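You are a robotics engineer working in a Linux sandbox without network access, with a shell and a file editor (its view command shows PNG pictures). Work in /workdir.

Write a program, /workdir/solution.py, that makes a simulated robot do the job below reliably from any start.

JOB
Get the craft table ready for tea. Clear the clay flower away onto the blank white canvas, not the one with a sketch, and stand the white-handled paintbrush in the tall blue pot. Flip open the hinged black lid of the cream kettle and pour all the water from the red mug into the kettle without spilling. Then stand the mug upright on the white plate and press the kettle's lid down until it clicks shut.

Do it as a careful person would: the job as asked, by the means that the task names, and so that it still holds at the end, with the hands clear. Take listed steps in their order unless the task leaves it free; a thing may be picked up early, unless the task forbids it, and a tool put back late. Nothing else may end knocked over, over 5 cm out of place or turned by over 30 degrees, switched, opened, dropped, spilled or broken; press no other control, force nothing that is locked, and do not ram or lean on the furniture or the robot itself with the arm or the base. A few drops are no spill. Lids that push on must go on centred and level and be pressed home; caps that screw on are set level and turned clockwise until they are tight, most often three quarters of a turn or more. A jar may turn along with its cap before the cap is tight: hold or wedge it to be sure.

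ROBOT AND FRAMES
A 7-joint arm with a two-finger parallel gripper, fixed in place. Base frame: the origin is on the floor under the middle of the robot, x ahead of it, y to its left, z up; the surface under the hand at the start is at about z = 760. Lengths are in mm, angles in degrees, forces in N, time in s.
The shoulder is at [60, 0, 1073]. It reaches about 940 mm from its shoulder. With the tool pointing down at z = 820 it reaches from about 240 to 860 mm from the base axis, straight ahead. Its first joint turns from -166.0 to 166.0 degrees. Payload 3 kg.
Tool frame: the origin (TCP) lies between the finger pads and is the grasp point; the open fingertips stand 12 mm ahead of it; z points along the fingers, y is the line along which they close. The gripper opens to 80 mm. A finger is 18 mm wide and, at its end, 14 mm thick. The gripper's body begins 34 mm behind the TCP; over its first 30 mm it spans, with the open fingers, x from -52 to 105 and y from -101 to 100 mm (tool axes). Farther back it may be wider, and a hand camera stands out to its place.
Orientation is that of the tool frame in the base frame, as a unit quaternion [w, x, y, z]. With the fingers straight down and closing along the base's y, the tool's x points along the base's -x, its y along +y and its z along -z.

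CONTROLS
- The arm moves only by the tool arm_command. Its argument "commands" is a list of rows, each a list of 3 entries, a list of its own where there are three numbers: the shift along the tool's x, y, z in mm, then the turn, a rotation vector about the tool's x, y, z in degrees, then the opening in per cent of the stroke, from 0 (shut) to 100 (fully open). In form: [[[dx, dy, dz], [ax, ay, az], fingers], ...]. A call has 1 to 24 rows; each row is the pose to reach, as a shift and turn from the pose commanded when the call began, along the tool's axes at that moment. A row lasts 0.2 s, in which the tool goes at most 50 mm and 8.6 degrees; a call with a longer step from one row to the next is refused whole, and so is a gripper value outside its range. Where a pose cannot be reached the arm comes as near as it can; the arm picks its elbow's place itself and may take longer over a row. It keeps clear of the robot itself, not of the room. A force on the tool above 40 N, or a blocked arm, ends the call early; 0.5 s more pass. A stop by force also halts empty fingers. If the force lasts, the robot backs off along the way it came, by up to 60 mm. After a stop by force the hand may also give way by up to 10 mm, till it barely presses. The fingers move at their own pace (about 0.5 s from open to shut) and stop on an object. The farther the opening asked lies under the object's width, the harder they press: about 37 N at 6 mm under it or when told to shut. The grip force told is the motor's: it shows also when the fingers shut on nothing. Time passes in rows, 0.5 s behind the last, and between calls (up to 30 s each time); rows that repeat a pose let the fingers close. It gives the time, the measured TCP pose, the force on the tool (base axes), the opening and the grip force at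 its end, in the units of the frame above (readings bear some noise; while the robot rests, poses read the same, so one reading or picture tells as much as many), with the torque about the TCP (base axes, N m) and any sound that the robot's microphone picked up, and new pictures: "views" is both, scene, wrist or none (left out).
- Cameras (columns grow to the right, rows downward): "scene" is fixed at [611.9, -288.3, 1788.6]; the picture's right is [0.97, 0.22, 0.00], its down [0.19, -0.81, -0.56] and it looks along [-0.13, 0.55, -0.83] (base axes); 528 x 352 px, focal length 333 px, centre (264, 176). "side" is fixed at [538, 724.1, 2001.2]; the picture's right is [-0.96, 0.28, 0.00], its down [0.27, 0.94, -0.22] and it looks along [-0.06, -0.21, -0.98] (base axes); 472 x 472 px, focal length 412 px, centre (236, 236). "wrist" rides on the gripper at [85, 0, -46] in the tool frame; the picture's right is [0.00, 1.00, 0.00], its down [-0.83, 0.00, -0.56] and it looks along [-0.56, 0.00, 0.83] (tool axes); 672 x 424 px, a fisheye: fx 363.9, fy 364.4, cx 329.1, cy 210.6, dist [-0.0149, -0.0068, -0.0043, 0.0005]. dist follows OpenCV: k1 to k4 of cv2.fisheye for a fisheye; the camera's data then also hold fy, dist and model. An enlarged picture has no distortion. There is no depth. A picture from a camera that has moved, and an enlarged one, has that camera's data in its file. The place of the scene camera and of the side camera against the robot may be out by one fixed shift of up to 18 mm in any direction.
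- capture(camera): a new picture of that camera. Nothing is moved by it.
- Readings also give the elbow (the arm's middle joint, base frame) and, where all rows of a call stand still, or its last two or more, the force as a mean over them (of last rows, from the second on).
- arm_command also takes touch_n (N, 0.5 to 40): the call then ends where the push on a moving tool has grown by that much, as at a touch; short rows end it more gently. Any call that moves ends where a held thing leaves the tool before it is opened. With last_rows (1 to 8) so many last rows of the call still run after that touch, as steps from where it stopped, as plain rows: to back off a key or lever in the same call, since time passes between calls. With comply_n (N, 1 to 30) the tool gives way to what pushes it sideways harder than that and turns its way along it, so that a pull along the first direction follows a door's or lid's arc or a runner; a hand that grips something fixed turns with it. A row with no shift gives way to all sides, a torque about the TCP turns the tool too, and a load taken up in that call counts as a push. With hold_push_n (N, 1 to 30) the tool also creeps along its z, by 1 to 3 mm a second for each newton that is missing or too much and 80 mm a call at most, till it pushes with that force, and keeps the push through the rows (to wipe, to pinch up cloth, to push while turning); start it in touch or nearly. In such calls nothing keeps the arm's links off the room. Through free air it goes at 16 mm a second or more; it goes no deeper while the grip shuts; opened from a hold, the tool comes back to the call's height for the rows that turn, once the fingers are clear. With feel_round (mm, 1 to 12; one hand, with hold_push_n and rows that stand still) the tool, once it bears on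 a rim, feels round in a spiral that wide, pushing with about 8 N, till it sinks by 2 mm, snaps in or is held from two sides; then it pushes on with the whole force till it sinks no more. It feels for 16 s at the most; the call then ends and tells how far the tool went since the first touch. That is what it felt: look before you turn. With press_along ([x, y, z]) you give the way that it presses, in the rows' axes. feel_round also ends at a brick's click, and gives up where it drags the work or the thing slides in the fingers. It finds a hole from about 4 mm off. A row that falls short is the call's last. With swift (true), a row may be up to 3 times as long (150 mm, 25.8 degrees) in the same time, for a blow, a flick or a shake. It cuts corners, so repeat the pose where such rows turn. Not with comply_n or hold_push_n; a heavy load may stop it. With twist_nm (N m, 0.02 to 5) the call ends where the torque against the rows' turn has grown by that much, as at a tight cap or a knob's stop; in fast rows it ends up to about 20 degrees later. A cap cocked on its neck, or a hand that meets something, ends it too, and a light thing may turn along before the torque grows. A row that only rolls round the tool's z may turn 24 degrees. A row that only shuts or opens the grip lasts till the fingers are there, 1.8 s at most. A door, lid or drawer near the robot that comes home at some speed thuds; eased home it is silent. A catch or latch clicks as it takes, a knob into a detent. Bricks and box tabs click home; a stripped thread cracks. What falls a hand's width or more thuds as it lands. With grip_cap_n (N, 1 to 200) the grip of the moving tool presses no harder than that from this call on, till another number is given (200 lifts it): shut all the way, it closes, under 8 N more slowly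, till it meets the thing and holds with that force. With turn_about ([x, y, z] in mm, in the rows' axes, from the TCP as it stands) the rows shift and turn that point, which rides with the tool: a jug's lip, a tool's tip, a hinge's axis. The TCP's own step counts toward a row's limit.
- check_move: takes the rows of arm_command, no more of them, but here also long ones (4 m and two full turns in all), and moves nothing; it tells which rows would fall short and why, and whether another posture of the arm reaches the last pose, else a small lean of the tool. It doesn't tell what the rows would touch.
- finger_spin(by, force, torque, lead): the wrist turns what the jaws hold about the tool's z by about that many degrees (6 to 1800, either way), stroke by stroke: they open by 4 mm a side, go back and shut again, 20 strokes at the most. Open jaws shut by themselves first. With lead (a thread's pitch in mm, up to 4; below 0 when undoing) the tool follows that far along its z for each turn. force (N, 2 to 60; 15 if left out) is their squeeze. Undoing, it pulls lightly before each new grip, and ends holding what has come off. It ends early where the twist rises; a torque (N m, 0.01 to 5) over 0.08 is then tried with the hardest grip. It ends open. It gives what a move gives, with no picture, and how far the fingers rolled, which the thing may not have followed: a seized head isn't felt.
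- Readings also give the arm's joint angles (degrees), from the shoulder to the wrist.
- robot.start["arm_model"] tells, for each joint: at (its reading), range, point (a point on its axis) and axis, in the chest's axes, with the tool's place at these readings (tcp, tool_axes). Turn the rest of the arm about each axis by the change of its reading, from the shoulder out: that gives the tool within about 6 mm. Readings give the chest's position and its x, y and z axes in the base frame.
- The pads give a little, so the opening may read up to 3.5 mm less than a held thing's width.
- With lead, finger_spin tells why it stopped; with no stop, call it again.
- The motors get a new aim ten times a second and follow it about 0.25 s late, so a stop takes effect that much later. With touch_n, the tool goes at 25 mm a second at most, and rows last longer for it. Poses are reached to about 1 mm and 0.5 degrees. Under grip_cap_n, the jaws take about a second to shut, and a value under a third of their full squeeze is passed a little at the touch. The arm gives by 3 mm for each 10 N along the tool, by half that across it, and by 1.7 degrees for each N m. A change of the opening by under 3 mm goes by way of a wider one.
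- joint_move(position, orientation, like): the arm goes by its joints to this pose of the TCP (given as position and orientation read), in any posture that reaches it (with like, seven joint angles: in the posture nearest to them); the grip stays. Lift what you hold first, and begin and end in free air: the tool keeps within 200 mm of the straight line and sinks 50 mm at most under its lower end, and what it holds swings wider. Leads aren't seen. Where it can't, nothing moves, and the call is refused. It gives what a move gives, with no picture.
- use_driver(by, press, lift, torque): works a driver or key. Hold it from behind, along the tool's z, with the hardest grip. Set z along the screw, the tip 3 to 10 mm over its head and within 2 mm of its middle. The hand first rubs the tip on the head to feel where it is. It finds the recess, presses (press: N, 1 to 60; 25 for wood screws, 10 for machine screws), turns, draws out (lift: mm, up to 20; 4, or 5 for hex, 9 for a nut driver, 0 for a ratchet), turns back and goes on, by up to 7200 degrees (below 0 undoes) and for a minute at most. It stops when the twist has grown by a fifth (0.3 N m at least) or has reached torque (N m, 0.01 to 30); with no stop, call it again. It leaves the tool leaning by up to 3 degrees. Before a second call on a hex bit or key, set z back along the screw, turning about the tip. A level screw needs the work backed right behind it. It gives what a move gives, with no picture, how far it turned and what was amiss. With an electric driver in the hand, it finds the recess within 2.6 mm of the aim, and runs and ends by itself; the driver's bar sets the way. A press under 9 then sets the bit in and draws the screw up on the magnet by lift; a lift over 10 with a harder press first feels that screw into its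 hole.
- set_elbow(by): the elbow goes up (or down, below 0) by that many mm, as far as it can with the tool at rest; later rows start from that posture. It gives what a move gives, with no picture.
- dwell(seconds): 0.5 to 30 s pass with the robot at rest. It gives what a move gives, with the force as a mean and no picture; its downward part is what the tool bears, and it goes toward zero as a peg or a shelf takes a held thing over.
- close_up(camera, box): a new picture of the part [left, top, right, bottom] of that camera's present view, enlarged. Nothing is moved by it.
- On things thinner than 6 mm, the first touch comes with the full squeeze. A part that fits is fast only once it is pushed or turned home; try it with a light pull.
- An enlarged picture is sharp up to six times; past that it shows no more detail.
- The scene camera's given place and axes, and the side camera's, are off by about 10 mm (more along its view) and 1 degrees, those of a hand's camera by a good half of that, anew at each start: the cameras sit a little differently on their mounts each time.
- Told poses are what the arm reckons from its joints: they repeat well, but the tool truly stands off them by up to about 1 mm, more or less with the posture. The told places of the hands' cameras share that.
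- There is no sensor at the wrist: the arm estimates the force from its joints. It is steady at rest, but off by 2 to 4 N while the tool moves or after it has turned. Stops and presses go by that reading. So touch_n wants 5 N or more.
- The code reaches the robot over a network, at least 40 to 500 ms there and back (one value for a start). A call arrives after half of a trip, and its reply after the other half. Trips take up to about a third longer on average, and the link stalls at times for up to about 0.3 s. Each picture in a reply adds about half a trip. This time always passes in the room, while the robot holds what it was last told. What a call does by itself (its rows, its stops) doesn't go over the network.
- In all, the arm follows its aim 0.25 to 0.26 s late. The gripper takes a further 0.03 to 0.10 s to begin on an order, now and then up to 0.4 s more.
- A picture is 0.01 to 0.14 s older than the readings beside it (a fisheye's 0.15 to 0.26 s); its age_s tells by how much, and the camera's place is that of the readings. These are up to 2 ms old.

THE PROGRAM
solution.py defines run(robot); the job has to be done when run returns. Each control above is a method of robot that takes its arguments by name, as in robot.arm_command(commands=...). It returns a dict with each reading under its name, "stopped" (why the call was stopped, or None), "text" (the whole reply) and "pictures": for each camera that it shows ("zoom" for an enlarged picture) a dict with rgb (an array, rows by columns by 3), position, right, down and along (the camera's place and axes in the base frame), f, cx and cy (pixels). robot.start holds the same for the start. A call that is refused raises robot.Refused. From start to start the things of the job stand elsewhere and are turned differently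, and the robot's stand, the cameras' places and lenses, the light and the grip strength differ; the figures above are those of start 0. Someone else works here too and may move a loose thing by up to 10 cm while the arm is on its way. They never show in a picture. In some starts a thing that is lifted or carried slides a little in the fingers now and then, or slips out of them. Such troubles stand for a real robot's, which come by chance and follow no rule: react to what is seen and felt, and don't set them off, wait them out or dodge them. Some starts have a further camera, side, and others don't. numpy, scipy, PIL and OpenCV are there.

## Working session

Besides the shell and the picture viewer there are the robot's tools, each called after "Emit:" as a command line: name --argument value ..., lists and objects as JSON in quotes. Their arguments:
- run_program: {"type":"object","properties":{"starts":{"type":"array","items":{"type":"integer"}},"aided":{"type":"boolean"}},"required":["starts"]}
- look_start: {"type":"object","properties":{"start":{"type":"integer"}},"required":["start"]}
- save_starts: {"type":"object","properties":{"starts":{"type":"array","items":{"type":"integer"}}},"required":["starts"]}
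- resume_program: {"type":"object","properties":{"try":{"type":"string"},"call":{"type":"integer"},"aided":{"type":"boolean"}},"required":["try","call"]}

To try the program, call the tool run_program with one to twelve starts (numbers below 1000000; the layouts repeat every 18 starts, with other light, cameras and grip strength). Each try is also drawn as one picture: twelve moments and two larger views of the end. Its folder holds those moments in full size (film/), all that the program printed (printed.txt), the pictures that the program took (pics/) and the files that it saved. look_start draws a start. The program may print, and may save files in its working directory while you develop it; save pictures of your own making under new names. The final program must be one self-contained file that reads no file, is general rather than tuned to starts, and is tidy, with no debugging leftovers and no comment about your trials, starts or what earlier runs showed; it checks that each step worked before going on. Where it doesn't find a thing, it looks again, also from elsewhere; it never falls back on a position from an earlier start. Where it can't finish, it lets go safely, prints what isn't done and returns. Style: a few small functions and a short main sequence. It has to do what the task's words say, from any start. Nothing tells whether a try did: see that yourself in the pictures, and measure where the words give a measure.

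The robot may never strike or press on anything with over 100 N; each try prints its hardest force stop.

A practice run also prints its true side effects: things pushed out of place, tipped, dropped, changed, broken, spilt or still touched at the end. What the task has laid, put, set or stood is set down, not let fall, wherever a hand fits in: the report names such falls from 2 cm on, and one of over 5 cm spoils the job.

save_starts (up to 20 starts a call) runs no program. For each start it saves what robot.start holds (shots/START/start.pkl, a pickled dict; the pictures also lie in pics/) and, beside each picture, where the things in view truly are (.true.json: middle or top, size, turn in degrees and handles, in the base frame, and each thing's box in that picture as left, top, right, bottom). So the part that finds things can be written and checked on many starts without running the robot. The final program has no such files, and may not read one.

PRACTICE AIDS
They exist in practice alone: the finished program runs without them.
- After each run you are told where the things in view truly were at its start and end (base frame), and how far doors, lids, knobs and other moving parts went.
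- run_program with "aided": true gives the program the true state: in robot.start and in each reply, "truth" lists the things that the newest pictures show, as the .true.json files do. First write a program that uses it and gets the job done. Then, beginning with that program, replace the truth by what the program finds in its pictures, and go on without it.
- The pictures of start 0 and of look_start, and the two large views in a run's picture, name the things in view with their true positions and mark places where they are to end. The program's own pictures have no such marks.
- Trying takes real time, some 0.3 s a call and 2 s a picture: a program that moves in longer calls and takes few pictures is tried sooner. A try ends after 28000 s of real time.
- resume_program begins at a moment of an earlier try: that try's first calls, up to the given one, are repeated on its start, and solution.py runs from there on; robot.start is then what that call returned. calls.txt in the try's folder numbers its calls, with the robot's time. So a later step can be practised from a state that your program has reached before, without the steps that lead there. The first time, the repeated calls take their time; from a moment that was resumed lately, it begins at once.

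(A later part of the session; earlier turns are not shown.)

```bash
cd /workdir && ls && wc -l src/*.py solution.py && cat src/70_steps.py
```

```text
__pycache__
cache
dev
mk.sh
mock.sh
mont.py
n.sh
nt.sh
pics
runs
shots
solution.py
src
start0
tr.py
v
   149 src/10_geometry.py
   142 src/20_arm.py
   133 src/30_view.py
   290 src/40_things.py
    45 src/50_plan.py
   228 src/60_scene.py
   326 src/70_steps.py
  1392 solution.py
  2705 total


# ---------------------------------------------------------------- picking up and setting down

def pick_up(work, thing, grips, force, widths):
    """Takes the thing with the best of the grips, each a cost and a tool pose; gives the thing's pose in the hand."""
    arm, options = work.arm, [Option(cost, [pose, backed(raised(pose, 30), 20), pose]) for cost, pose in grips]
    above, grip = work.approach(thing, options)
    arm.move(above, pace=0.6)
    for aside in (0, 2.5, -2.5):
        arm.move(raised(grip @ shift(aside * Y), 24), pace=0.3)
        arm.feel(raised(grip @ shift(aside * Y), -4), 6)
        arm.move(raised(arm.pose, 1.5))
        if arm.pose[2, 3] < grip[2, 3] + 8:
            break
    else:
        raise Setback(f"a finger came down on the {thing.name}")
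    arm.jaws(0, force)
    require(widths[0] < arm.width < widths[1], f"the fingers missed the {thing.name}")
    return np.linalg.inv(arm.pose) @ thing.pose


def lift(work, hold):
    work.hold, work.taken = hold, Taken(hold.grip, work.arm.width, work.snap())
    work.back_out()
    require(work.holds(hold.thing), f"the {hold.thing.name} slipped out")


def set_down(work, pose, opening):
    """Lowers what is held until it rests, at about this pose, and opens the fingers."""
    arm, thing = work.arm, work.hold.thing
    touched = arm.feel(raised(pose, -12), 6)
    if not touched or arm.pose[2, 3] > pose[2, 3] + 8:
        touched = arm.feel(raised(pose, -25), 8)
    require(work.holds(thing), f"the {thing.name} slipped out")
    require(touched and arm.pose[2, 3] < pose[2, 3] + 16, f"the {thing.name} did not come to rest")
    work.let_go(opening)


def resting_ways(hold, spots):
    """Ways to stand what is held on one of the spots, each a cost and a point, turned in any direction."""
    options = []
    for (cost, spot), yaw in itertools.product(spots, range(0, 360, 15)):
        pose = shift(spot) @ turn(Z, yaw) @ np.linalg.inv(hold.grip)
        looks = pose, turn(Z, -twist_of(pose)) @ pose
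        options += [Option(cost + abs(twist_of(pose)) / 200, [look, raised(pose, 45), pose]) for look in looks]
    return options


def put_on(work, support, spots, opening, low=False):
    """Sets what is held on the support and looks whether both are where they should be."""
    thing = work.hold.thing
    above, pose = work.approach(support, resting_ways(work.hold, spots), low=low)
    work.arm.move(above, raised(pose, 26), pace=0.5)
    set_down(work, pose, opening)
    work.back_out()
    view = work.snap()
    require(all(glance(view, each, 0.4, 22) is not None for each in (thing, support)),
            f"the {thing.name} was not seen on the {support.name}")


def lies_on(thing, support, margin):
    return norm((place(thing.pose) - place(support.pose))[:2]) < margin


# ---------------------------------------------------------------- the steps of the job

def take_flower(work):
    flower = work.flower
    work.arm.jaws(80)
    grips = [((width - 68) / 2 + abs(lean - 10) / 20, backed(flower.pose @ pointing((x, y, 7), across + side, lean), 7))
             for x, y, across, width in NOTCHES for side in (-90, 90) for lean in range(-20, 31, 5)]
    grip = pick_up(work, flower, grips, 25, (45, 79))
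    lift(work, Hold(flower, grip, beads(18, ring(24, 16, 8)), (-0.3, 0, 1), steady=True))


def clear_flower(work):
    """lay the clay flower on the blank canvas"""
    flower, canvas = work.flower, work.canvas
    if not work.holds(flower):
        work.find(flower)
        work.find(canvas)
        if lies_on(flower, canvas, 35):
            return
        take_flower(work)
    middle = canvas.top()
    put_on(work, canvas, [(0.3, middle), (0, middle + 20 * heading(bearing(middle - work.pot.top())))], 80, low=True)


def brush_hold(work, grip):
    return Hold(work.brush, grip, beads(5, work.brush.body), (-0.4, 0.3, 1), steady=False)


def take_brush(work):
    """Takes the brush in such a way that it can be stood in the pot."""
    brush, grips = work.brush, []
    work.arm.jaws(32)
    for lean in (-30, -20, -10, 0):
        grip = pointing((-70, 0, 13), 0, lean)
        hold = brush_hold(work, np.linalg.inv(grip))
        prospect = work.prospect(hold, work.pot, potting_ways(hold, work.pot))
        grips.append((prospect + (lean + 30) / 10, brush.pose @ grip))
    lift(work, brush_hold(work, pick_up(work, brush, grips, 200, (3, 11))))


def potting_ways(hold, pot):
    """Ways to lower the brush into the pot, bristles up, and to draw back from it."""
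    options, floor = [], pot.point((0, 0, 4))
    for twist, tilt in itertools.product(range(-90, 91, 10), (-16, -8, 0, 8, 16, 22)):
        yaw = bearing(floor) + twist
        offset = 0.8 * tilt * heading(yaw)
        pose = shift(floor - offset) @ turn(Z, yaw) @ turn(Y, tilt - 90) @ shift(-BRUSH_END) @ np.linalg.inv(hold.grip)
        above, away = shift(offset) @ raised(pose, POT_HEIGHT + 20), raised(backed(pose, 70), 50)
        poses = [pointing(floor + 300 * Z, yaw, 20), above, pose, away, overhead(away)]
        options.append(Option(abs(twist) / 90 + (tilt / 12) ** 2, poses))
    return options


def stand_brush(work):
    """stand the white-handled paintbrush in the blue pot"""
    brush, pot = work.brush, work.pot
    if not work.holds(brush):
        if brush_in_pot(work.find(pot), pot):
            return
        work.find(brush)
        take_brush(work)
    above, pose, away, clear = work.approach(pot, potting_ways(work.hold, pot))
    work.arm.move(above, pace=0.7)
    work.look_past_load()
    set_down(work, pose, 50)
    work.way = [clear, away, pose]
    work.back_out()
    require(brush_in_pot(work.find(pot), pot), "the brush was not seen in the pot")


def knob_ways(work, angles):
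    """Ways to come at the lid's knob and lead it through these angles, the hand turning with it in part."""
    options = []
    for side, first, last in itertools.product((1, -1), (-15, -5, 5), (30, 40, 50)):
        def holding(angle):
            part = angle / LID_OPEN
            knob = carried(lid_turn(angle), KNOB[None])[0] - 2 * part ** 2 * Z
            return work.kettle.pose @ backed(pointing(knob, 90 - 90 * side, side * (first + (last - first) * part)), 4)

        poses = [holding(angle) for angle in angles]
        options.append(Option((first - last) / 15, [holding(15), backed(poses[0], 60), *poses, backed(poses[-1], 70)]))
    return options


def take_knob(work, first, last, force):
    """Grips the lid's knob at the first angle; gives the poses that lead it on to the last."""
    arm = work.arm
    work.kettle.body = kettle_body(0)
    arm.jaws(48)
    before, grip, *arc, _ = work.approach(work.kettle, knob_ways(work, np.linspace(first, last, 12)))
    arm.move(before)
    require(not arm.feel(grip), "a finger came down on the lid")
    arm.jaws(0, force)
    require(15 < arm.width < 30, "the fingers missed the lid's knob")
    return arc


def release_knob(work):
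    work.arm.jaws(48)
    work.way = []
    work.arm.move(backed(work.arm.pose, 70), pace=0.5)


def lid_is_open(work):
    is_open = not lid_shut(work.find(work.kettle), work.kettle)
    work.kettle.body = kettle_body(LID_OPEN * is_open)
    return is_open


def open_lid(work):
    """flip the kettle's lid open"""
    arm = work.arm
    if not lid_is_open(work):
        arc = take_knob(work, 0, LID_OPEN - 1, 18)
        arm.move(*arc[:2], pace=0.3)
        arm.jaws(0, 5)
        arm.move(*arc[2:], pace=0.4)
        release_knob(work)
        require(lid_is_open(work), "the lid did not stay open")
    arm.sounds = ""


def mug_hold(work, grip):
    shape = np.vstack([balls(MUG_RADIUS, 39 * Z, 56 * Z, 2), beads(9, MUG_HANDLE),
                       beads(9, ring(31, 8, 14)), beads(9, ring(31, 88, 14))])
    return Hold(work.mug, grip, shape, (-0.25, -grip[1, 3] / 90, 1), steady=False)


def rim_grip(side, lean, handle):
    """The tool's pose in the mug's axes, with one finger inside the rim."""
    wall = (0, side * (MUG_RADIUS - 2), MUG_HEIGHT - 31 + 0.63 * lean)
    return turn(Z, -side * handle) @ pointing(wall, 0, lean)


def take_mug(work, full):
    """Takes the mug in such a way that it can be emptied into the kettle and stood on the plate."""
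    mug, grips = work.mug, []
    work.arm.jaws(34)
    for side, lean in itertools.product((-1, 1), (22, 30)):
        hold = mug_hold(work, np.linalg.inv(rim_grip(side, lean, 200)))
        prospect = work.prospect(hold, work.plate, resting_ways(hold, plate_spots(work)))
        if full:
            prospect += work.prospect(hold, work.kettle, pouring_ways(hold, work.kettle), touch=False)
        for handle in range(140, 281, 20):
            pose = mug.pose @ rim_grip(side, lean, handle)
            grips.append((prospect + abs(handle - 200) / 150 + ((twist_of(pose) - 30) / 130) ** 6, pose))
    lift(work, mug_hold(work, pick_up(work, mug, grips, 200, (2.5, 12)))._replace(steady=full))


def pouring_ways(hold, kettle):
    """Ways to tip the mug about its lip over the kettle's mouth."""
    ahead, options = yaw_and_lean(np.linalg.inv(hold.grip))[0], []
    from_lip = shift((-MUG_RADIUS, 0, -MUG_HEIGHT)) @ turn(Z, -ahead) @ np.linalg.inv(hold.grip)
    for yaw, height in itertools.product(range(0, 360, 10), (40, 65, 95, 125)):
        lip = kettle.point((6, 0, KETTLE_RIM)) - 14 * heading(yaw)
        stages = (0, 105 + height), (30, 75 + height / 1.5), (55, 50 + height / 1.5), (75, 50), (95, 0), (114, 0)
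        poses = [shift(lip + max(height, least) * Z) @ turn(Z, yaw) @ turn(Y, tilt) @ from_lip
                 for tilt, least in stages]
        options.append(Option(height / 30, [poses[0], *poses]))
    return options


def pour_water(work):
    """pour the water from the red mug into the kettle"""
    arm = work.arm
    if not work.holds(work.mug):
        work.find(work.plate)
        work.find(work.mug)
        take_mug(work, full=True)
    require("click" not in arm.sounds or lid_is_open(work), "the lid has fallen shut")
    way = work.approach(work.kettle, pouring_ways(work.hold, work.kettle), touch=False)
    arm.move(way[0], pace=0.6)
    arm.move(*way[1:3], pace=0.6)
    for pose in way[3:]:
        arm.move(pose, pace=0.3)
    work.robot.dwell(seconds=3)
    work.check_load(work.snap())
    require((arm.pose @ work.hold.grip)[2, 2] < -0.15, "the mug turned in the fingers and was not tipped far enough")
    work.way = work.way[1:]
    work.back_out()
    work.hold = work.hold._replace(steady=False)


def plate_spots(work):
    middle = work.plate.point((0, 0, 6))
    return [(0, middle), *((2, middle + 20 * heading(bearing(middle) + aside)) for aside in (120, 180, 240))]


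def stand_mug(work):
    """stand the mug on the white plate"""
    mug, plate = work.mug, work.plate
    if not work.holds(mug):
        work.find(mug)
        work.find(plate)
        if lies_on(mug, plate, 32):
            return
        take_mug(work, full=False)
    put_on(work, plate, plate_spots(work), 34)


def shut_lid(work):
    """press the kettle's lid shut"""
    arm = work.arm
    arc = take_knob(work, (LID_OPEN - 1) * lid_is_open(work), 3, 7)
    arm.move(*arc, pace=0.4)
    pressed = arm.feel(raised(arm.pose, -20), 12)
    release_knob(work)
    require(pressed and "click" in arm.sounds and not lid_is_open(work), "the lid did not click shut")


# ---------------------------------------------------------------- the job

def put_back(work):
    """set down what is still in the hand"""
    thing = work.hold.thing
    work.back_out()
    if thing:
        upright = [option.poses[-1] for option in resting_ways(work.hold, [(0, place(thing.pose))])]
        poses = upright if thing is work.mug else [work.taken.view.tool]
        _, pose = work.go([Option(0, [raised(pose, 200), pose]) for pose in poses], thing)
        work.arm.move(raised(pose, 26), pace=0.5)
        set_down(work, pose, work.arm.width + 28)
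        work.back_out()


def recover(work, trouble):
    """Frees the hand and draws back; what cannot be brought to its target is put down, to be taken anew."""
    arm = work.arm
    if isinstance(trouble, Blocked) and work.holds(work.hold.thing):
        work.blocked += work.way[-1:]
    if work.holds(None):
        arm.jaws(arm.width + 25)
        arm.move(backed(arm.pose, 20), pace=0.3)
    work.back_out()
    if isinstance(trouble, OutOfReach):
        put_back(work)


def attempt(step, work):
    """Tries a step until it has worked; tells whether it did."""
    trouble = None
    for _ in range(8):
        try:
            if trouble:
                recover(work, trouble)
            step(work)
            return True
        except Setback as setback:
            print(f"Setback while trying to {step.__doc__}: {setback}")
            trouble = setback
    return False


def run(robot):
    work = Workplace(robot)
    steps = [Workplace.take_stock, clear_flower, stand_brush, open_lid, pour_water, stand_mug, shut_lid]
    while steps and attempt(steps[0], work):
        steps.pop(0)
    if steps:
        attempt(put_back, work)
        print("Not done:", "; ".join(step.__doc__ for step in steps))
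```

```bash
cd /workdir && cat src/10_geometry.py src/20_arm.py src/30_view.py
```

```text
"""Gets the craft table ready for tea. Lengths are in mm, angles in degrees, poses are 4 x 4 matrices."""
import itertools
from collections import namedtuple

import cv2
import numpy as np
from scipy import ndimage
from scipy.optimize import least_squares
from scipy.spatial import cKDTree
from scipy.spatial.transform import Rotation

TABLE = 760.0
TRAVEL_HEIGHT = TABLE + 450
REACH = 1080
MIDDLE_TWIST = 45
X, Y, Z = np.eye(3)


class Setback(Exception):
    """A step did not work out."""


class Blocked(Setback):
    """The arm did not get to where it was sent."""


class OutOfReach(Setback):
    """No way leads to the target with the present hold."""


def require(condition, trouble, kind=Setback):
    if not condition:
        raise kind(trouble)


# ---------------------------------------------------------------- geometry

def norm(v):
    return np.linalg.norm(v, axis=-1)


def unit(v):
    return v / (norm(v)[..., None] + 1e-12)


def heading(angle):
    a = np.radians(angle)
    return np.stack([np.cos(a), np.sin(a), np.zeros_like(a)], axis=-1)


def bearing(v):
    return np.degrees(np.arctan2(v[..., 1], v[..., 0]))


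def wrapped(angle):
    return (angle + 180) % 360 - 180


def shift(v):
    pose = np.eye(4)
    pose[:3, 3] = v
    return pose


def turn(axis, angle):
    pose = np.eye(4)
    pose[:3, :3] = cv2.Rodrigues(np.radians(angle) * np.asarray(axis, float))[0]
    return pose


def place(pose):
    return pose[..., :3, 3]


def carried(pose, points):
    """Points given in a pose's own axes, in the axes that the pose is given in."""
    return points @ np.swapaxes(pose[..., :3, :3], -1, -2) + place(pose)[..., None, :]


def between(a, b, part):
    """The poses this part of the way from the poses a to the poses b."""
    spin = Rotation.from_matrix(np.swapaxes(a[..., :3, :3], -1, -2) @ b[..., :3, :3]).as_rotvec()
    pose = a + (b - a) * part
    pose[..., :3, :3] = a[..., :3, :3] @ Rotation.from_rotvec(spin * part).as_matrix()
    return pose


def apart(a, b):
    """The distance and the angle between poses."""
    cosine = ((a[..., :3, :3] * b[..., :3, :3]).sum(axis=(-1, -2)) - 1) / 2
    return norm(place(b) - place(a)), np.degrees(np.arccos(np.clip(cosine, -1, 1)))


def duration(a, b):
    """How many rows it takes from pose to pose at an easy pace."""
    distance, angle = apart(a, b)
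    return np.hypot(distance / 30, angle / 5)


def pointing(at, yaw, lean=0):
    """A tool pose with the fingers down, leaning towards yaw, and the camera on the side behind them."""
    return shift(at) @ turn(Z, yaw) @ turn(Y, 180 - lean)


def raised(pose, by):
    return shift(by * Z) @ pose


def backed(pose, by):
    return pose @ shift(-by * Z)


def yaw_and_lean(pose):
    yaw = bearing(pose[:3, 1]) - 90
    return yaw, np.degrees(np.arctan2(pose[:3, 2] @ heading(yaw), -pose[2, 2]))


def twist_of(pose):
    """How far the hand is turned against its bearing, counted without a jump within the wrist's range."""
    return wrapped(yaw_and_lean(pose)[0] - bearing(place(pose)) - MIDDLE_TWIST) + MIDDLE_TWIST


def sweep(a, b, count=5):
    """Poses high above the table that lead round the robot from a to b without winding up the wrist."""
    def polar(pose):
        radius, height = np.clip(norm(pose[:2, 3]), 380, 620), max(pose[2, 3], TRAVEL_HEIGHT)
        return bearing(place(pose)), radius, height, twist_of(pose), yaw_and_lean(pose)[1]

    return [pointing(radius * heading(around) + height * Z, around + twist, lean)
            for around, radius, height, twist, lean in np.linspace(polar(a), polar(b), count)]


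def overhead(pose):
    """The nearest pose from which the hand can travel."""
    return sweep(pose, pose, 1)[0]


def ring(radius, height, count=36, first=0, last=360):
    return radius * heading(first + (np.arange(count) + 0.5) * (last - first) / count) + height * Z


def beads(radius, middles):
    """Balls, each as x, y, z and radius."""
    return np.c_[middles, np.full(len(middles), radius)]


def balls(radius, a, b=None, count=1):
    """A row of balls from a to b."""
    return beads(radius, np.linspace(a, a if b is None else b, count))

# ---------------------------------------------------------------- the arm

CAMERA = balls(23, (94, 0, -72))
HAND = np.vstack([
    balls(20, (0, -85, -53), (0, 85, -53), 9), balls(29, (0, -75, -85), (0, 75, -85), 5),
    balls(18, (-40, 0, -62), (-40, 0, -82), 2), CAMERA, balls(12, (60, 0, -90)),
    balls(30, (0, -62, -128), (0, 62, -128), 2), balls(50, (0, 0, -135), (0, 0, -250), 3)])
LIMB_RADII = np.array([58, 58, 58, 58, 70, 70, 95, 95])


def fingers(width):
    return np.vstack([balls(10, (0, side * (width / 2 + 7), 3), (0, side * (width / 2 + 17), -27), 3)
                      for side in (-1, 1)])


class Chain:
    """The arm's kinematics, for many postures at once."""

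    def __init__(self, start):
        model = start["arm_model"]
        chest = shift(start["chest position"])
        chest[:3, :3] = np.transpose(start["chest axes"])
        tool = shift(model["tcp"])
        tool[:3, :3] = np.transpose(model["tool_axes"])
        self.tool = chest @ tool
        self.points = carried(chest, np.array(model["point"]))
        self.axes = unit(np.array(model["axis"])) @ chest[:3, :3].T
        self.at = np.array(model["at"])
        self.low, self.high = np.transpose(model["range"])

    def forward(self, q):
        """The tool's pose, and a point and an axis for each joint."""
        link = np.tile(np.eye(4), (len(q), 1, 1))
        points, axes = [], []
        for point, axis, angle in zip(self.points, self.axes, np.radians(q - self.at).T[..., None, None]):
            points.append(link[:, :3, :3] @ point + place(link))
            axes.append(link[:, :3, :3] @ axis)
            k = np.cross(np.eye(3), axis)
            link[:, :3, :3] = link[:, :3, :3] @ (np.eye(3) + np.sin(angle) * k + (1 - np.cos(angle)) * (k @ k))
            link[:, :3, 3] = points[-1] - link[:, :3, :3] @ point
        return link @ self.tool, np.stack(points, 1), np.stack(axes, 1)

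    def track(self, q, goal, rounds):
        """The postures that the least joint motion brings to the goal poses, and by how much they miss."""
        for _ in range(rounds):
            tool, points, axes = self.forward(q)
            spin = Rotation.from_matrix(goal[:, :3, :3] @ np.swapaxes(tool[:, :3, :3], 1, 2)).as_rotvec()
            error = np.c_[(place(goal) - place(tool)) / 300, spin]
            effect = np.concatenate([np.cross(axes, place(tool)[:, None] - points) / 300, axes], axis=2)
            step = effect @ np.linalg.solve(np.swapaxes(effect, 1, 2) @ effect + 1e-3 * np.eye(6), error[..., None])
            step = np.degrees(step[..., 0])
            q = np.clip(q + step / np.maximum(1, norm(step) / 30)[:, None], self.low, self.high)
        return q, 300 * norm(error)

    def posture(self, goal, swing):
        """Postures for the goal poses with the elbow up and swung aside by about so much."""
        towards = bearing(place(goal) - 150 * goal[:, :3, 2] - self.points[0])
        yaw = np.degrees(np.arctan2(-goal[:, 1, 0] - goal[:, 0, 1], goal[:, 1, 1] - goal[:, 0, 0]))
        middle = (self.low[6] + self.high[6]) / 2
        q = np.tile([0.0, 0, 0, 110, 0, 70, 0], (len(goal), 1))
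        q[:, 0], q[:, 2], q[:, 6] = towards + swing, -swing, wrapped(towards - yaw - middle) + middle
        return self.track(q, goal, 14)[0]

    def limbs(self, q):
        """The middles of balls that cover the arm from the wrist to the elbow."""
        _, points, axes = self.forward(q)
        forearm = [points[:, 4] - back * axes[:, 4] + aside * axes[:, 5]
                   for back, aside in ((0, 0), (0, 72), (80, 60), (160, 25), (230, 0), (310, 0))]
        elbow = [points[:, 3] + aside * axes[:, 3] for aside in (-45, 45)]
        return np.stack(forearm + elbow, 1)

    def strain(self, q):
        """Grows from zero near the joints' stops, with a straight elbow or wrist, and with the elbow far back."""
        to_stop = np.minimum(q - self.low, self.high - q).min(axis=1)
        return sum((np.maximum(0, lack) / 12) ** 2 for lack in (18 - to_stop, 42 - q[:, 3], 22 - q[:, 5], -45 - q[:, 1]))


class Arm:
    """Moves the tool to poses in the base frame and keeps the newest reading."""

    def __init__(self, robot):
        self.robot = robot
        self.chain = Chain(robot.start)
        self.opening = 100.0
        self.sounds = ""
        self.read(robot.start)

    def read(self, reply):
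        self.pose = shift(reply["position"])
        self.pose[:3, :3] = Rotation.from_quat(np.roll(reply["orientation"], -1)).as_matrix()
        self.joints = np.array(reply["joint angles"])
        self.width = reply["gripper_width"]
        self.sounds += str(reply.get("heard", ""))
        return reply["stopped"]

    def call(self, control, **arguments):
        """Gives the reason if the call was stopped or refused."""
        try:
            return self.read(control(**arguments))
        except self.robot.Refused as refusal:
            return str(refusal)

    def rows(self, poses, **options):
        steps = np.linalg.inv(self.pose) @ np.array(poses)
        spins = Rotation.from_matrix(steps[:, :3, :3]).as_rotvec(degrees=True)
        rows = [[step.tolist(), spin.tolist(), self.opening] for step, spin in zip(place(steps), spins)]
        return self.call(self.robot.arm_command, commands=rows, **options)

    def move(self, *goals, pace=1.0):
        """Goes straight from goal to goal, starting and stopping softly."""
        way = np.array([self.pose, *goals])
        times = np.cumsum([0, *(duration(way[:-1], way[1:]) / pace + 0.01)])
        count = int(times[-1]) + 2
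        calls = -(-count // 24)
        ease = (1 - np.cos(np.linspace(0, np.pi, -(-count // calls) + 1)[1:])) / 2
        for call in range(calls):
            marks = np.interp((call + ease) / calls * times[-1], times, np.arange(len(way))) - 1e-9
            poses = [between(way[int(mark)], way[int(mark) + 1], mark % 1) for mark in marks]
            stopped = self.rows(poses)
            if stopped or max(apart(self.pose, poses[-1])) > 10:
                raise Blocked(stopped or "the arm fell short")

    def feel(self, goal, force=7):
        """Creeps towards the goal; tells whether something was touched on the way."""
        count = int(np.clip(apart(self.pose, goal)[0] / 2, 2, 24))
        parts = np.linspace(0, 1, count + 1)[1:]
        return bool(self.rows([between(self.pose, goal, part) for part in parts], touch_n=force))

    def jaws(self, width, force=200):
        self.opening = float(np.clip(width / 0.8, 0, 100))
        self.rows([self.pose] * 2, grip_cap_n=force)

    def raise_elbow(self):
        self.call(self.robot.set_elbow, by=300)

    def swing_to(self, goal, posture):
        """Goes by the joints into a given posture, or else straight to its pose."""
        quaternion = np.roll(Rotation.from_matrix(goal[:3, :3]).as_quat(), 1)
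        if self.call(self.robot.joint_move, position=place(goal).tolist(), orientation=quaternion.tolist(),
                     like=posture.tolist()):
            self.move(goal)

# ---------------------------------------------------------------- pictures

class View:
    """A picture with its camera's geometry. The hand and what it holds are masked out."""

    def __init__(self, picture, tool, riding, mount, cast):
        self.picture, self.tool, self.riding = picture, tool, riding
        self.rgb = np.ascontiguousarray(picture["rgb"])
        self.focal = np.array([picture["f"], picture.get("fy", picture["f"])])
        self.middle = np.array([picture["cx"], picture["cy"]])
        self.bend = picture.get("dist")
        self.told = shift(picture["position"])
        self.told[:3, :3] = np.transpose([picture[axis] for axis in ("right", "down", "along")])
        self.adjust(mount, cast)

    def mounted(self, mount):
        """The camera's pose if it sits on the hand shifted and turned by these six numbers."""
        error = shift(mount[:3]) @ turn(mount[3:], 1)
        return self.tool @ error @ np.linalg.inv(self.tool) @ self.told

    def adjust(self, mount, cast):
        self.pose = self.mounted(mount)
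        towards = carried(np.linalg.inv(self.pose) @ self.tool, self.riding[:, :3])
        limit = np.sqrt(np.maximum(0, norm(towards) ** 2 - self.riding[:, 3] ** 2))
        free = (self.rays(self.lattice()) @ towards.T < limit).all(axis=-1)
        free = cv2.resize(np.float32(free), self.rgb.shape[1::-1])
        balanced = np.minimum(self.rgb / cast, 255 / cast.max())
        self.layers = np.float32(np.dstack([balanced / np.percentile(balanced.max(axis=-1), 95), free]))

    def lattice(self):
        """Every fourth pixel."""
        return np.dstack(np.meshgrid(*(np.arange(1.5, length, 4) for length in self.rgb.shape[1::-1])))

    def rays(self, pixels):
        """Unit rays in the camera's own axes."""
        flat = (pixels - self.middle) / self.focal
        if self.bend is not None:
            flat = cv2.fisheye.undistortPoints(flat.reshape(1, -1, 2), np.eye(3), self.bend).reshape(flat.shape)
        return unit(np.concatenate([flat, np.ones_like(flat[..., :1])], axis=-1))

    def pixels(self, x, y, z):
        """The column and the row at which points of the base frame show."""
        right, down, along = (row[0] * x + (row[1] * y + (row[2] * z + row[3]))
                              for row in np.linalg.inv(self.pose)[:3].tolist())
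        scale = 1 / np.maximum(along, 1)
        if self.bend is not None:
            radius = np.sqrt(right * right + down * down) + 1e-6
            angle = np.arctan(radius * scale)
            scale = angle / radius * np.polyval(np.float32([*self.bend[::-1], 1]), angle * angle)
        return [np.float32(np.clip(side * scale * f + c, -9, 9999))
                for side, f, c in zip((right, down), self.focal.tolist(), self.middle.tolist())]

    def plan(self, middle, cells, step):
        """The picture as seen from straight above on a level square (rows along y), and where that is in view."""
        side = np.float32(np.arange(-cells, cells + 1) * step)
        x, y, z = middle.tolist()
        blur = 0.4 * step * self.focal[0] / norm(middle - place(self.pose))
        layers = cv2.GaussianBlur(self.layers, (0, 0), blur) if blur > 0.5 else self.layers
        found = cv2.remap(layers, *self.pixels(x + side[None], y + side[:, None], z), cv2.INTER_LINEAR)
        return found[..., :3], found[..., 3] > 0.98


def colour_cast(views):
    """The tint that grey and white things have in these pictures."""
    colours = np.vstack([view.rgb[::3, ::3].reshape(-1, 3) for view in views]).astype(float)
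    colours = colours[(colours.min(axis=1) > 90) & (colours.max(axis=1) < 235)]
    colours, cast = colours / colours[:, 1:2], np.ones(3)
    for spread in (0.28, 0.16, 0.12):
        cast = np.median(colours[np.ptp(colours / cast, axis=1) < spread], axis=0)
    return cast


def calibrate(views):
    """How the camera sits on the hand: the mount with which rays to the same features meet."""
    sift, features, pairs = cv2.SIFT_create(1500, contrastThreshold=0.02), [], []
    for view in views:
        spots, looks = sift.detectAndCompute(cv2.cvtColor(view.rgb, cv2.COLOR_RGB2GRAY), np.uint8(view.layers[..., 3]))
        features.append((view.rays(cv2.KeyPoint_convert(spots)), looks))

    def misses(mount, pairs):
        poses, out = [view.mounted(mount) for view in views], []
        for i, j, rays_i, rays_j in pairs:
            a, b = rays_i @ poses[i][:3, :3].T, rays_j @ poses[j][:3, :3].T
            base = unit(place(poses[j]) - place(poses[i]))
            across_a, across_b = np.cross(base, a), np.cross(base, b)
            out.append(np.degrees((across_a * b).sum(axis=1) / np.hypot(norm(across_a), norm(across_b))))
        return np.concatenate(out)

    for i, j in itertools.combinations(range(len(views)), 2):
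        matches = [(best.queryIdx, best.trainIdx) for best, second in
                   cv2.BFMatcher().knnMatch(features[i][1], features[j][1], k=2) if best.distance < 0.7 * second.distance]
        if len(matches) >= 10:
            a, b = (features[k][0][list(rows)] for k, rows in zip((i, j), zip(*matches)))
            likely = abs(misses(np.zeros(6), [(i, j, a, b)])) < 2
            pairs.append((i, j, a[likely], b[likely]))
    mount = np.zeros(6)
    for loss in ("soft_l1", "cauchy"):
        mount = least_squares(misses, mount, loss=loss, f_scale=0.08, args=(pairs,)).x
    return mount


def raised_points(view, others):
    """Points of whatever stands up from the table, found as the height at which the views agree."""
    eye, size = place(view.pose), view.rgb.shape[1::-1]
    rays = view.rays(view.lattice()) @ view.pose[:3, :3].T
    slope = np.float32(rays / np.maximum(-rays[..., 2:], 0.1))
    heights = np.arange(-8, 310, 6)

    def pattern(source, height):
        points = np.float32(eye + slope * (eye[2] - TABLE - height))
        spots = [cv2.resize(side, size) for side in source.pixels(*np.moveaxis(points, -1, 0))]
        red, _, _, shown = cv2.split(cv2.remap(source.layers, *spots, cv2.INTER_LINEAR))
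        detail = cv2.log(cv2.GaussianBlur(red + 0.15, (0, 0), 1))
        return detail - cv2.blur(detail, (9, 9)), cv2.erode(shown, np.ones((13, 13))) > 0.98

    def overlap(a, b):
        return cv2.blur(a * b, (9, 9))

    own, seen = pattern(view, 0)
    strength, agreement = overlap(own, own), []
    for height in heights:
        votes = np.array([shown * overlap(own, other) / np.sqrt(strength * overlap(other, other) + 2e-8)
                          for other, shown in (pattern(source, height) for source in others)])
        agreement.append((votes.sum(axis=0) - votes.min(axis=0)) / (len(votes) - 1))
    best, score = heights[np.argmax(agreement, axis=0)], np.max(agreement, axis=0)
    rival = np.max([(abs(best - height) > 20) * votes for height, votes in zip(heights, agreement)], axis=0)
    sure = seen & (score > 0.75) & (score > rival + 0.15) & (best > 30) & (best < heights[-1])
    points = eye + cv2.resize(slope, size)[sure] * (eye[2] - TABLE - best[sure, None])
    cells, counts = np.unique(np.round(points / 6), axis=0, return_counts=True)
    cells = 6 * cells[counts > 3]
    return cells[cKDTree(cells).query_ball_point(cells, 15, return_length=True) > 5]
```

```bash
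cd /workdir && cat src/40_things.py src/50_plan.py
```

```text
# ---------------------------------------------------------------- what the things look like

def ramp(value, zero, one):
    return np.clip((value - zero) / (one - zero), 0, 1)


def brightness(r, g, b):
    return np.maximum(np.maximum(r, g), b) + 0.02


def saturation(r, g, b):
    return 1 - (np.minimum(np.minimum(r, g), b) + 0.02) / brightness(r, g, b)


def white(*rgb):
    return ramp(saturation(*rgb), 0.26, 0.16) * ramp(brightness(*rgb), 0.35, 0.8)


def grey(*rgb):
    return ramp(saturation(*rgb), 0.36, 0.22)


def black(*rgb):
    return ramp(saturation(*rgb), 0.4, 0.25) * ramp(brightness(*rgb), 0.62, 0.42)


def red(r, g, b):
    return ramp(r / (g + 0.02), 1.4, 1.9)


def blue(r, g, b):
    return ramp((b - r) / (b + 0.05), 0.06, 0.18) * ramp(g / (b + 0.01), 0.6, 0.75) * ramp(b, 0.85, 0.65)


def clay(r, g, b):
    warmth = (r - b) / (r + 0.02)
    return ramp(warmth, -0.03, 0.06) * ramp(warmth, 0.28, 0.2) * ramp(g, 0.3, 0.55)


def orange(r, g, b):
    return ramp((r - g - abs(g - b)) / (r + 0.1), 0.02, 0.16)


def slope(channel):
    level = cv2.GaussianBlur(np.log(channel + 0.15), (0, 0), 0.7)
    return cv2.Sobel(level, -1, 1, 0) + 1j * cv2.Sobel(level, -1, 0, 1)


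def edges(*rgb):
    """The strength of edges, with their direction as a doubled angle in the complex plane."""
    slopes = [slope(channel) for channel in rgb]
    energy = sum(abs(s) ** 2 for s in slopes)
    return sum(s ** 2 for s in slopes) / (0.6 * energy + 0.4 * cv2.dilate(energy, np.ones((5, 5))) + 0.03)


def whitening(r, g, b):
    """The direction in which the picture gets whiter, in the complex plane."""
    rise = slope((g + b) / 2)
    return rise / (abs(rise) + 0.15)


Cue = namedtuple("Cue", "test points normals order least", defaults=[0])


def patch(colour, *points):
    """A cue: these points, all at one height, show this colour."""
    return Cue(colour, np.vstack(points), np.zeros(len(np.vstack(points))), 0)


def outline(*curves):
    """A cue: edges run along these curves, all at one height."""
    along = np.vstack([np.gradient(curve, axis=0) for curve in curves])
    return Cue(edges, np.vstack(curves), bearing(along) + 90, 2)


def stripe(*sides):
    """A cue: a light stripe runs along the x axis between these lines."""
    return Cue(whitening, np.vstack(sides), -90 * np.sign(np.vstack(sides)[:, 1]), 1)


def optional(cue):
    """A cue that may be hidden."""
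    return cue._replace(least=0.4)


def both_sides(a, b, count):
    line = np.linspace(a, b, count)
    return line, line * (1, -1, 1)


def petal_arcs():
    return [petal[:3] + ring(petal[3], 0, 9, bearing(petal) - 100, bearing(petal) + 100) for petal in PETALS]


def tube(bottom, top, height):
    return np.vstack([ring(radius, level, 40) for radius, level in np.linspace((bottom, 0), (top, height), 14)])


PETALS = np.array([(8.4, 30.4, 14, 11), (-18.4, 27, 14, 9.5), (-25, -3, 14, 12.5),
                   (-5.6, -27, 14, 13.5), (20.6, -18, 14, 12.5), (24, 10.4, 14, 10.5)])
NOTCHES = ((1.6, -0.7, 39, 69), (-0.6, 5.2, 170, 68), (4.5, 2.6, 105, 76))
BRUSH_END = np.array([-179.0, 0, 3.5])
CANVAS_HEIGHT, POT_HEIGHT = 17, 95
MUG_HEIGHT, MUG_RADIUS = 95, 39
MUG_HANDLE = np.array([(44, 0, 80), (55, 0, 81), (65, 0, 73), (71, 0, 57), (67, 0, 40), (57, 0, 27), (45, 0, 19.0)])
KETTLE_RIM, LID_OPEN = 196, 82
HINGE, KNOB = np.array([-61.4, 0, 199]), np.array([13.0, 0, 221])


def lid_turn(angle):
    return shift(HINGE) @ turn(-Y, angle) @ shift(-HINGE)


def kettle_body(lid_angle):
    lid = np.vstack([ring(radius, level) for radius, level in ((58, 199), (50, 192), (35, 194), (18, 194), (35, 205))])
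    lid = np.vstack([np.minimum(lid, (42, 99, 999)), KNOB + ring(11, 4, 8)])
    handle = [*both_sides((-65, 9, 186), (-132, 9, 184), 8), *both_sides((-138, 8, 175), (-138, 8, 45), 12)]
    spout_and_switch = [*both_sides((42, 41, 196), (79, 3, 196), 7), (-55, -82, 0) + tube(20, 20, 30)]
    return np.vstack([tube(78, 59, KETTLE_RIM), carried(lid_turn(lid_angle), lid), *handle, *spout_and_switch])


class Thing:
    """A thing's looks and shape about its foot, and its pose once it is found.

    The first cue does not depend on how the thing is turned, and a match counts from the score enough on.
    feet lists the heights above the table at which the thing may lie, and symmetry is the turn after which
    it looks the same (0 if it is round)."""

    def __init__(self, name, cues, enough, body, symmetry=360, feet=(0,)):
        self.name, self.cues, self.enough, self.body, self.symmetry, self.feet = name, cues, enough, body, symmetry, feet
        self.size = max(norm(cue.points[:, :2]).max() for cue in cues)
        self.pose = None
        self.clutter = np.zeros((0, 3))

    @property
    def yaw(self):
        return bearing(self.pose[:3, 0])

    def point(self, local):
        return carried(self.pose, np.array([local], float))[0]

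    def top(self):
        return self.point(self.cues[1].points.mean(axis=0))


def describe_things():
    corners = np.array([(100, 75, 17), (-100, 75, 17), (-100, -75, 17), (100, -75, 17)], float)
    sides = [np.linspace(a, b, 16)[1:-1] for a, b in zip(corners, np.roll(corners, 1, axis=0))]
    flower = [patch(clay, ring(8, 14, 6), ring(22, 14, 12)), outline(*petal_arcs()), patch(clay, PETALS[:, :3])]
    canvas = [patch(white, ring(35, 17, 8), ring(68, 17, 24)), outline(*sides)]
    brush = [patch(orange, ring(1, 3.5, 3)), outline(*both_sides((-5, 3.1, 3.5), (-175, 2.7, 3.5), 30)),
             stripe(*both_sides((-45, 3, 3.5), (-175, 2.7, 3.5), 20)),
             patch(white, np.linspace((-45, 0, 3.5), (-175, 0, 3.5), 24)), patch(orange, (-5, 0, 3.5), (5, 0, 3.5))]
    pot = [patch(blue, ring(12, 60, 6), ring(24, 60, 12)), outline(ring(35, 94), ring(31, 94)),
           patch(blue, ring(20, 10, 12))]
    kettle = [outline(ring(59.3, 196, 48)), patch(grey, ring(20, 196, 8), ring(42, 196, 16)),
              outline(*both_sides((49, 27.3, 196), (70.3, 10.1, 196), 8), *both_sides((53, 30, 196), (75.5, 12, 196), 6)),
              optional(patch(black, *both_sides((-83, 5, 180), (-126, 5, 180), 6))),
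              optional(outline(*both_sides((-81, 11, 177), (-123, 11, 177), 8)))]
    mug = [outline(ring(35.4, 95), ring(38.6, 95)), patch(grey, ring(15, 95, 6), ring(31, 95, 16)),
           patch(red, ring(42, 72, 12), *both_sides((48, 3.5, 72), (68, 3.5, 72), 6)),
           optional(patch(red, *both_sides((66, 4, 60), (72, 4, 60), 2)))]
    plate = [outline(ring(99, 19, 60)), patch(white, ring(45, 19, 8), ring(88, 19, 24))]
    return [Thing("flower", flower, 0.16, tube(40, 20, 35), feet=(12, 8, 0, 17)),
            Thing("canvas", canvas, 0.62, np.vstack(sides), symmetry=180),
            Thing("brush", brush, 0.22, np.linspace(BRUSH_END, (7, 0, 3.5), 20), feet=(8, 0, 17)),
            Thing("pot", pot, 0.2, tube(30, 36, POT_HEIGHT), symmetry=0, feet=(0, 8)),
            Thing("kettle", kettle, 0.045, kettle_body(0)),
            Thing("mug", mug, 0.12, np.vstack([tube(MUG_RADIUS, MUG_RADIUS, MUG_HEIGHT), MUG_HANDLE + 5 * X]), feet=(0, 7)),
            Thing("plate", plate, 0.28, tube(70, 100, 20), symmetry=0)]


# ---------------------------------------------------------------- finding things

def evidence(views, test, middle, cells, step):
    """A cue's test on a level square, averaged over the views, and where any of them sees it."""
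    total, weights = 0, 0
    for view in views:
        colour, shown = view.plan(middle, cells, step)
        shown = cv2.erode(np.float32(shown), np.ones((5, 5)))
        total, weights = total + shown * test(*cv2.split(colour)), weights + shown
    return (total / np.maximum(weights, max(1, len(views) / 3))).ravel(), (weights > 0).ravel()


def matches(views, thing, middle, reach, step, yaws):
    """Yields scores from 0 to 1 with the poses near a place that fit the thing's cues, best first."""
    span, cells = int(reach / step), int((reach + thing.size) / step) + 4
    width = 2 * cells + 1
    maps = [evidence(views, cue.test, middle + cue.points[0, 2] * Z, cells, step) for cue in thing.cues]

    def agreement(k, spots, yaw):
        (values, shown), (_, points, normals, order, least) = maps[k], thing.cues[k]
        offsets = np.rint(carried(turn(Z, yaw), points)[:, :2] / step).astype(int)
        index = ((spots + cells) @ (1, width))[:, None] + offsets @ (1, width)
        found = (values[index] @ np.complex64(np.exp(-1j * order * np.radians(normals + yaw)))).real
        return least + (1 - least) * np.maximum(found, 0) / np.maximum(shown[index].sum(axis=1), 0.3 * len(points))

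    spots = np.mgrid[-span:span + 1, -span:span + 1].reshape(2, -1).T
    promise = agreement(0, spots, 0) * (norm(middle[:2] + spots * step) < REACH)
    spots = spots[np.argsort(-promise)[:3000 + len(spots) // 30]]
    scores = np.array([np.prod([agreement(k, spots, yaw) for k in range(len(maps))], axis=0) for yaw in yaws])
    best = scores.max(axis=0)
    while True:
        k = best.argmax()
        yield best[k], shift(middle + np.r_[spots[k] * step, 0]) @ turn(Z, yaws[scores[:, k].argmax()])
        best[norm(spots - spots[k]) * step < 60] = 0


def rough_matches(views, thing, middle, reach, step):
    yaws = np.arange(0, max(thing.symmetry, 1), max(1, np.degrees(1.3 * step / thing.size)))
    return matches(views, thing, middle, reach, step, yaws)


def fine_match(views, thing, pose, reach=6, feet=None):
    """The best score and pose close to a given one."""
    yaws = bearing(pose[:3, 0]) + (np.degrees(np.arange(-7, 8) / thing.size) if thing.symmetry else np.zeros(1))
    levels = [pose[2, 3]] if feet is None else TABLE + np.array(feet)
    return max((next(matches(views, thing, np.r_[pose[:2, 3], level], reach, 0.8, yaws)) for level in levels),
               key=lambda match: match[0])


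def glance(view, thing, strictness=1.0, slack=11):
    """The thing's pose as one picture shows it, if it is still about where it should be."""
    score, pose = fine_match([view], thing, thing.pose, reach=slack + 1)
    return pose if score > strictness * thing.enough and apart(pose, thing.pose)[0] < slack else None


def pencil_marks(views, pose):
    """The share of the canvas at this pose that thin dark lines cover."""
    def thin_and_dark(r, g, b):
        level = cv2.GaussianBlur(np.log(g + 0.05), (0, 0), 1)
        return cv2.medianBlur(np.uint8(np.clip(200 + 100 * level, 0, 255)), 11) / 100 - 2 - level

    darkness = evidence(views, thin_and_dark, place(pose) + CANVAS_HEIGHT * Z, 50, 0.9)[0]
    return np.mean(darkness > 0.03)


def lid_shut(views, kettle):
    """Tells whether the lid's knob and front edge show where they are on a shut kettle."""
    lid = Thing("lid", [outline(KNOB + ring(9, 5, 16)), outline(np.linspace((43, -26, 201), (43, 26, 201), 12))], 0.18, None)
    return fine_match(views, lid, kettle.pose, reach=3)[0] > lid.enough


def brush_in_pot(views, pot):
    """Tells whether something paler than the pot's blue shows in its mouth."""
    mouth = norm(np.mgrid[-29:30, -29:30].T).ravel() < 29
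    tints = [evidence([view], lambda r, g, b: r / (b + 0.03), pot.top(), 29, 1)[0][mouth] for view in views]
    return np.median(np.diff(np.percentile(tints, (50, 99), axis=1), axis=0)) > 0.2


def mug_silhouette(camera, rays):
    """Which of a camera's rays meet the mug; the camera's pose is given in the mug's axes."""
    eye, ways = place(camera), rays @ camera[:3, :3].T
    handle = np.linspace(MUG_HANDLE[:-1], MUG_HANDLE[1:], 3, endpoint=False).reshape(-1, 3) - eye
    on_handle = (ways @ handle.T > np.sqrt(abs(norm(handle) ** 2 - 5.5 ** 2))).any(axis=-1)
    ways = ways / norm(ways[..., :2])[..., None]
    nearest = -ways[..., :2] @ eye[:2]
    inside = MUG_RADIUS ** 2 + nearest ** 2 - eye[:2] @ eye[:2]
    height = eye[2] + ways[..., 2] * (nearest - np.sqrt(abs(inside)))
    return on_handle | (nearest > 0) & (inside > 0) & (height > 3) & (height < MUG_HEIGHT)


def mug_in_hand(view, taken):
    """The mug's pose in the hand: turned and slid from how it was taken so that it covers what shows red."""
    rays, camera = view.rays(view.lattice()), np.linalg.inv(view.tool) @ view.pose
    redness = cv2.resize(red(*cv2.split(view.layers)[:3]), rays.shape[1::-1]) - 0.5
    poses = (turn(Y, angle) @ taken.grip @ shift(-slide * Z) for angle in range(-60, 41, 2) for slide in (-3, 0, 3, 6, 9))
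    return max(poses, key=lambda pose: redness[mug_silhouette(np.linalg.inv(pose) @ camera, rays)].sum())


def paint_specks(view, grip, length):
    """A map of the tints on this much of the brush's handle, supposing that it is held with this grip."""
    along, across = np.mgrid[-8:length:0.3, -2.4:2.5:0.3][..., None]
    points = carried(view.tool @ grip, BRUSH_END + along * X + (across - grip[1, 3]) * Y + 3 * Z)
    r, _, b, _ = cv2.split(cv2.remap(view.layers, *view.pixels(*np.moveaxis(points, -1, 0)), cv2.INTER_LINEAR))
    tint = np.log((r + 0.05) / (b + 0.05))
    return np.tanh(6 * (tint - ndimage.median_filter(tint, (61, 1))))


def brush_in_hand(view, taken):
    """The brush's pose in the hand: turned from how it was taken so that the specks on its handle agree."""
    pivot = np.array([place(np.linalg.inv(taken.grip))[0], 0, BRUSH_END[2]])
    length = norm(pivot - BRUSH_END) - 8
    pattern = paint_specks(taken.view, taken.grip, length)[20:-20, 2:-2]

    def agreement(pose):
        return cv2.matchTemplate(paint_specks(view, pose, length), pattern, cv2.TM_CCORR_NORMED).max()

    return max((taken.grip @ shift(pivot) @ turn(-Y, angle) @ shift(-pivot) for angle in range(-20, 61)), key=agreement)


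# ---------------------------------------------------------------- choosing a way

Option = namedtuple("Option", "cost poses")
SWINGS = (0, -35, 35, -70, 70)
HOPELESS = 400


def room(obstacles, middles, radii):
    """For each set of balls, the smallest gap to the obstacles."""
    return np.min([obstacles.query(middles[:, radii == r], distance_upper_bound=r + 40)[0].min(axis=1) - r
                   for r in set(radii)], axis=0)


def clearance(limbs, tool, riding, solid, untouchable):
    """The smallest gap: of the hand and the arm to all solid points, of what rides with the hand to the
    untouchable ones, of the hand to the table, and of the hand's camera and its load to the arm."""
    hand, load = carried(tool, HAND[:, :3]), carried(tool, riding[:, :3])
    jutting = np.vstack([CAMERA, riding])
    to_arm = norm(carried(tool, jutting[:, :3])[:, :, None] - limbs[:, None, 2:]).min(axis=2) - jutting[:, 3] - 65
    return np.min([room(solid, hand, HAND[:, 3]), room(solid, limbs, LIMB_RADII), room(untouchable, load, riding[:, 3]),
                   (hand[..., 2] - HAND[:, 3]).min(axis=1) - TABLE - 8, to_arm.min(axis=1)], axis=0)


def rehearse(chain, postures, ways, *surroundings):
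    """What each way costs in strain, tight gaps and missed poses when the arm follows it from the postures."""
    total, postures = np.zeros(len(ways)), postures.copy()
    for leg in range(ways.shape[1] - 1):
        hopeful = total <= max(HOPELESS, total.min())
        q, a, b, costs = postures[hopeful], ways[hopeful, leg], ways[hopeful, leg + 1], []
        for part in np.linspace(0, 1, int(duration(a, b).max()) + 2)[1:]:
            tool = between(a, b, part)
            q, miss = chain.track(q, tool, 3)
            gap = clearance(chain.limbs(q), tool, *surroundings)
            costs.append(chain.strain(q) + np.maximum(0, (28 - gap) / 10) ** 3 + miss + HOPELESS * (miss > 4))
        postures[hopeful] = q
        total[hopeful] += np.max(costs, axis=0)
    return total


def columns(points):
    """The points with all that lies under them, since what is seen from above may reach down to the table."""
    stack = np.vstack([points - depth * Z for depth in range(0, 320, 12)])
    return stack[stack[:, 2] > TABLE + 20]
```

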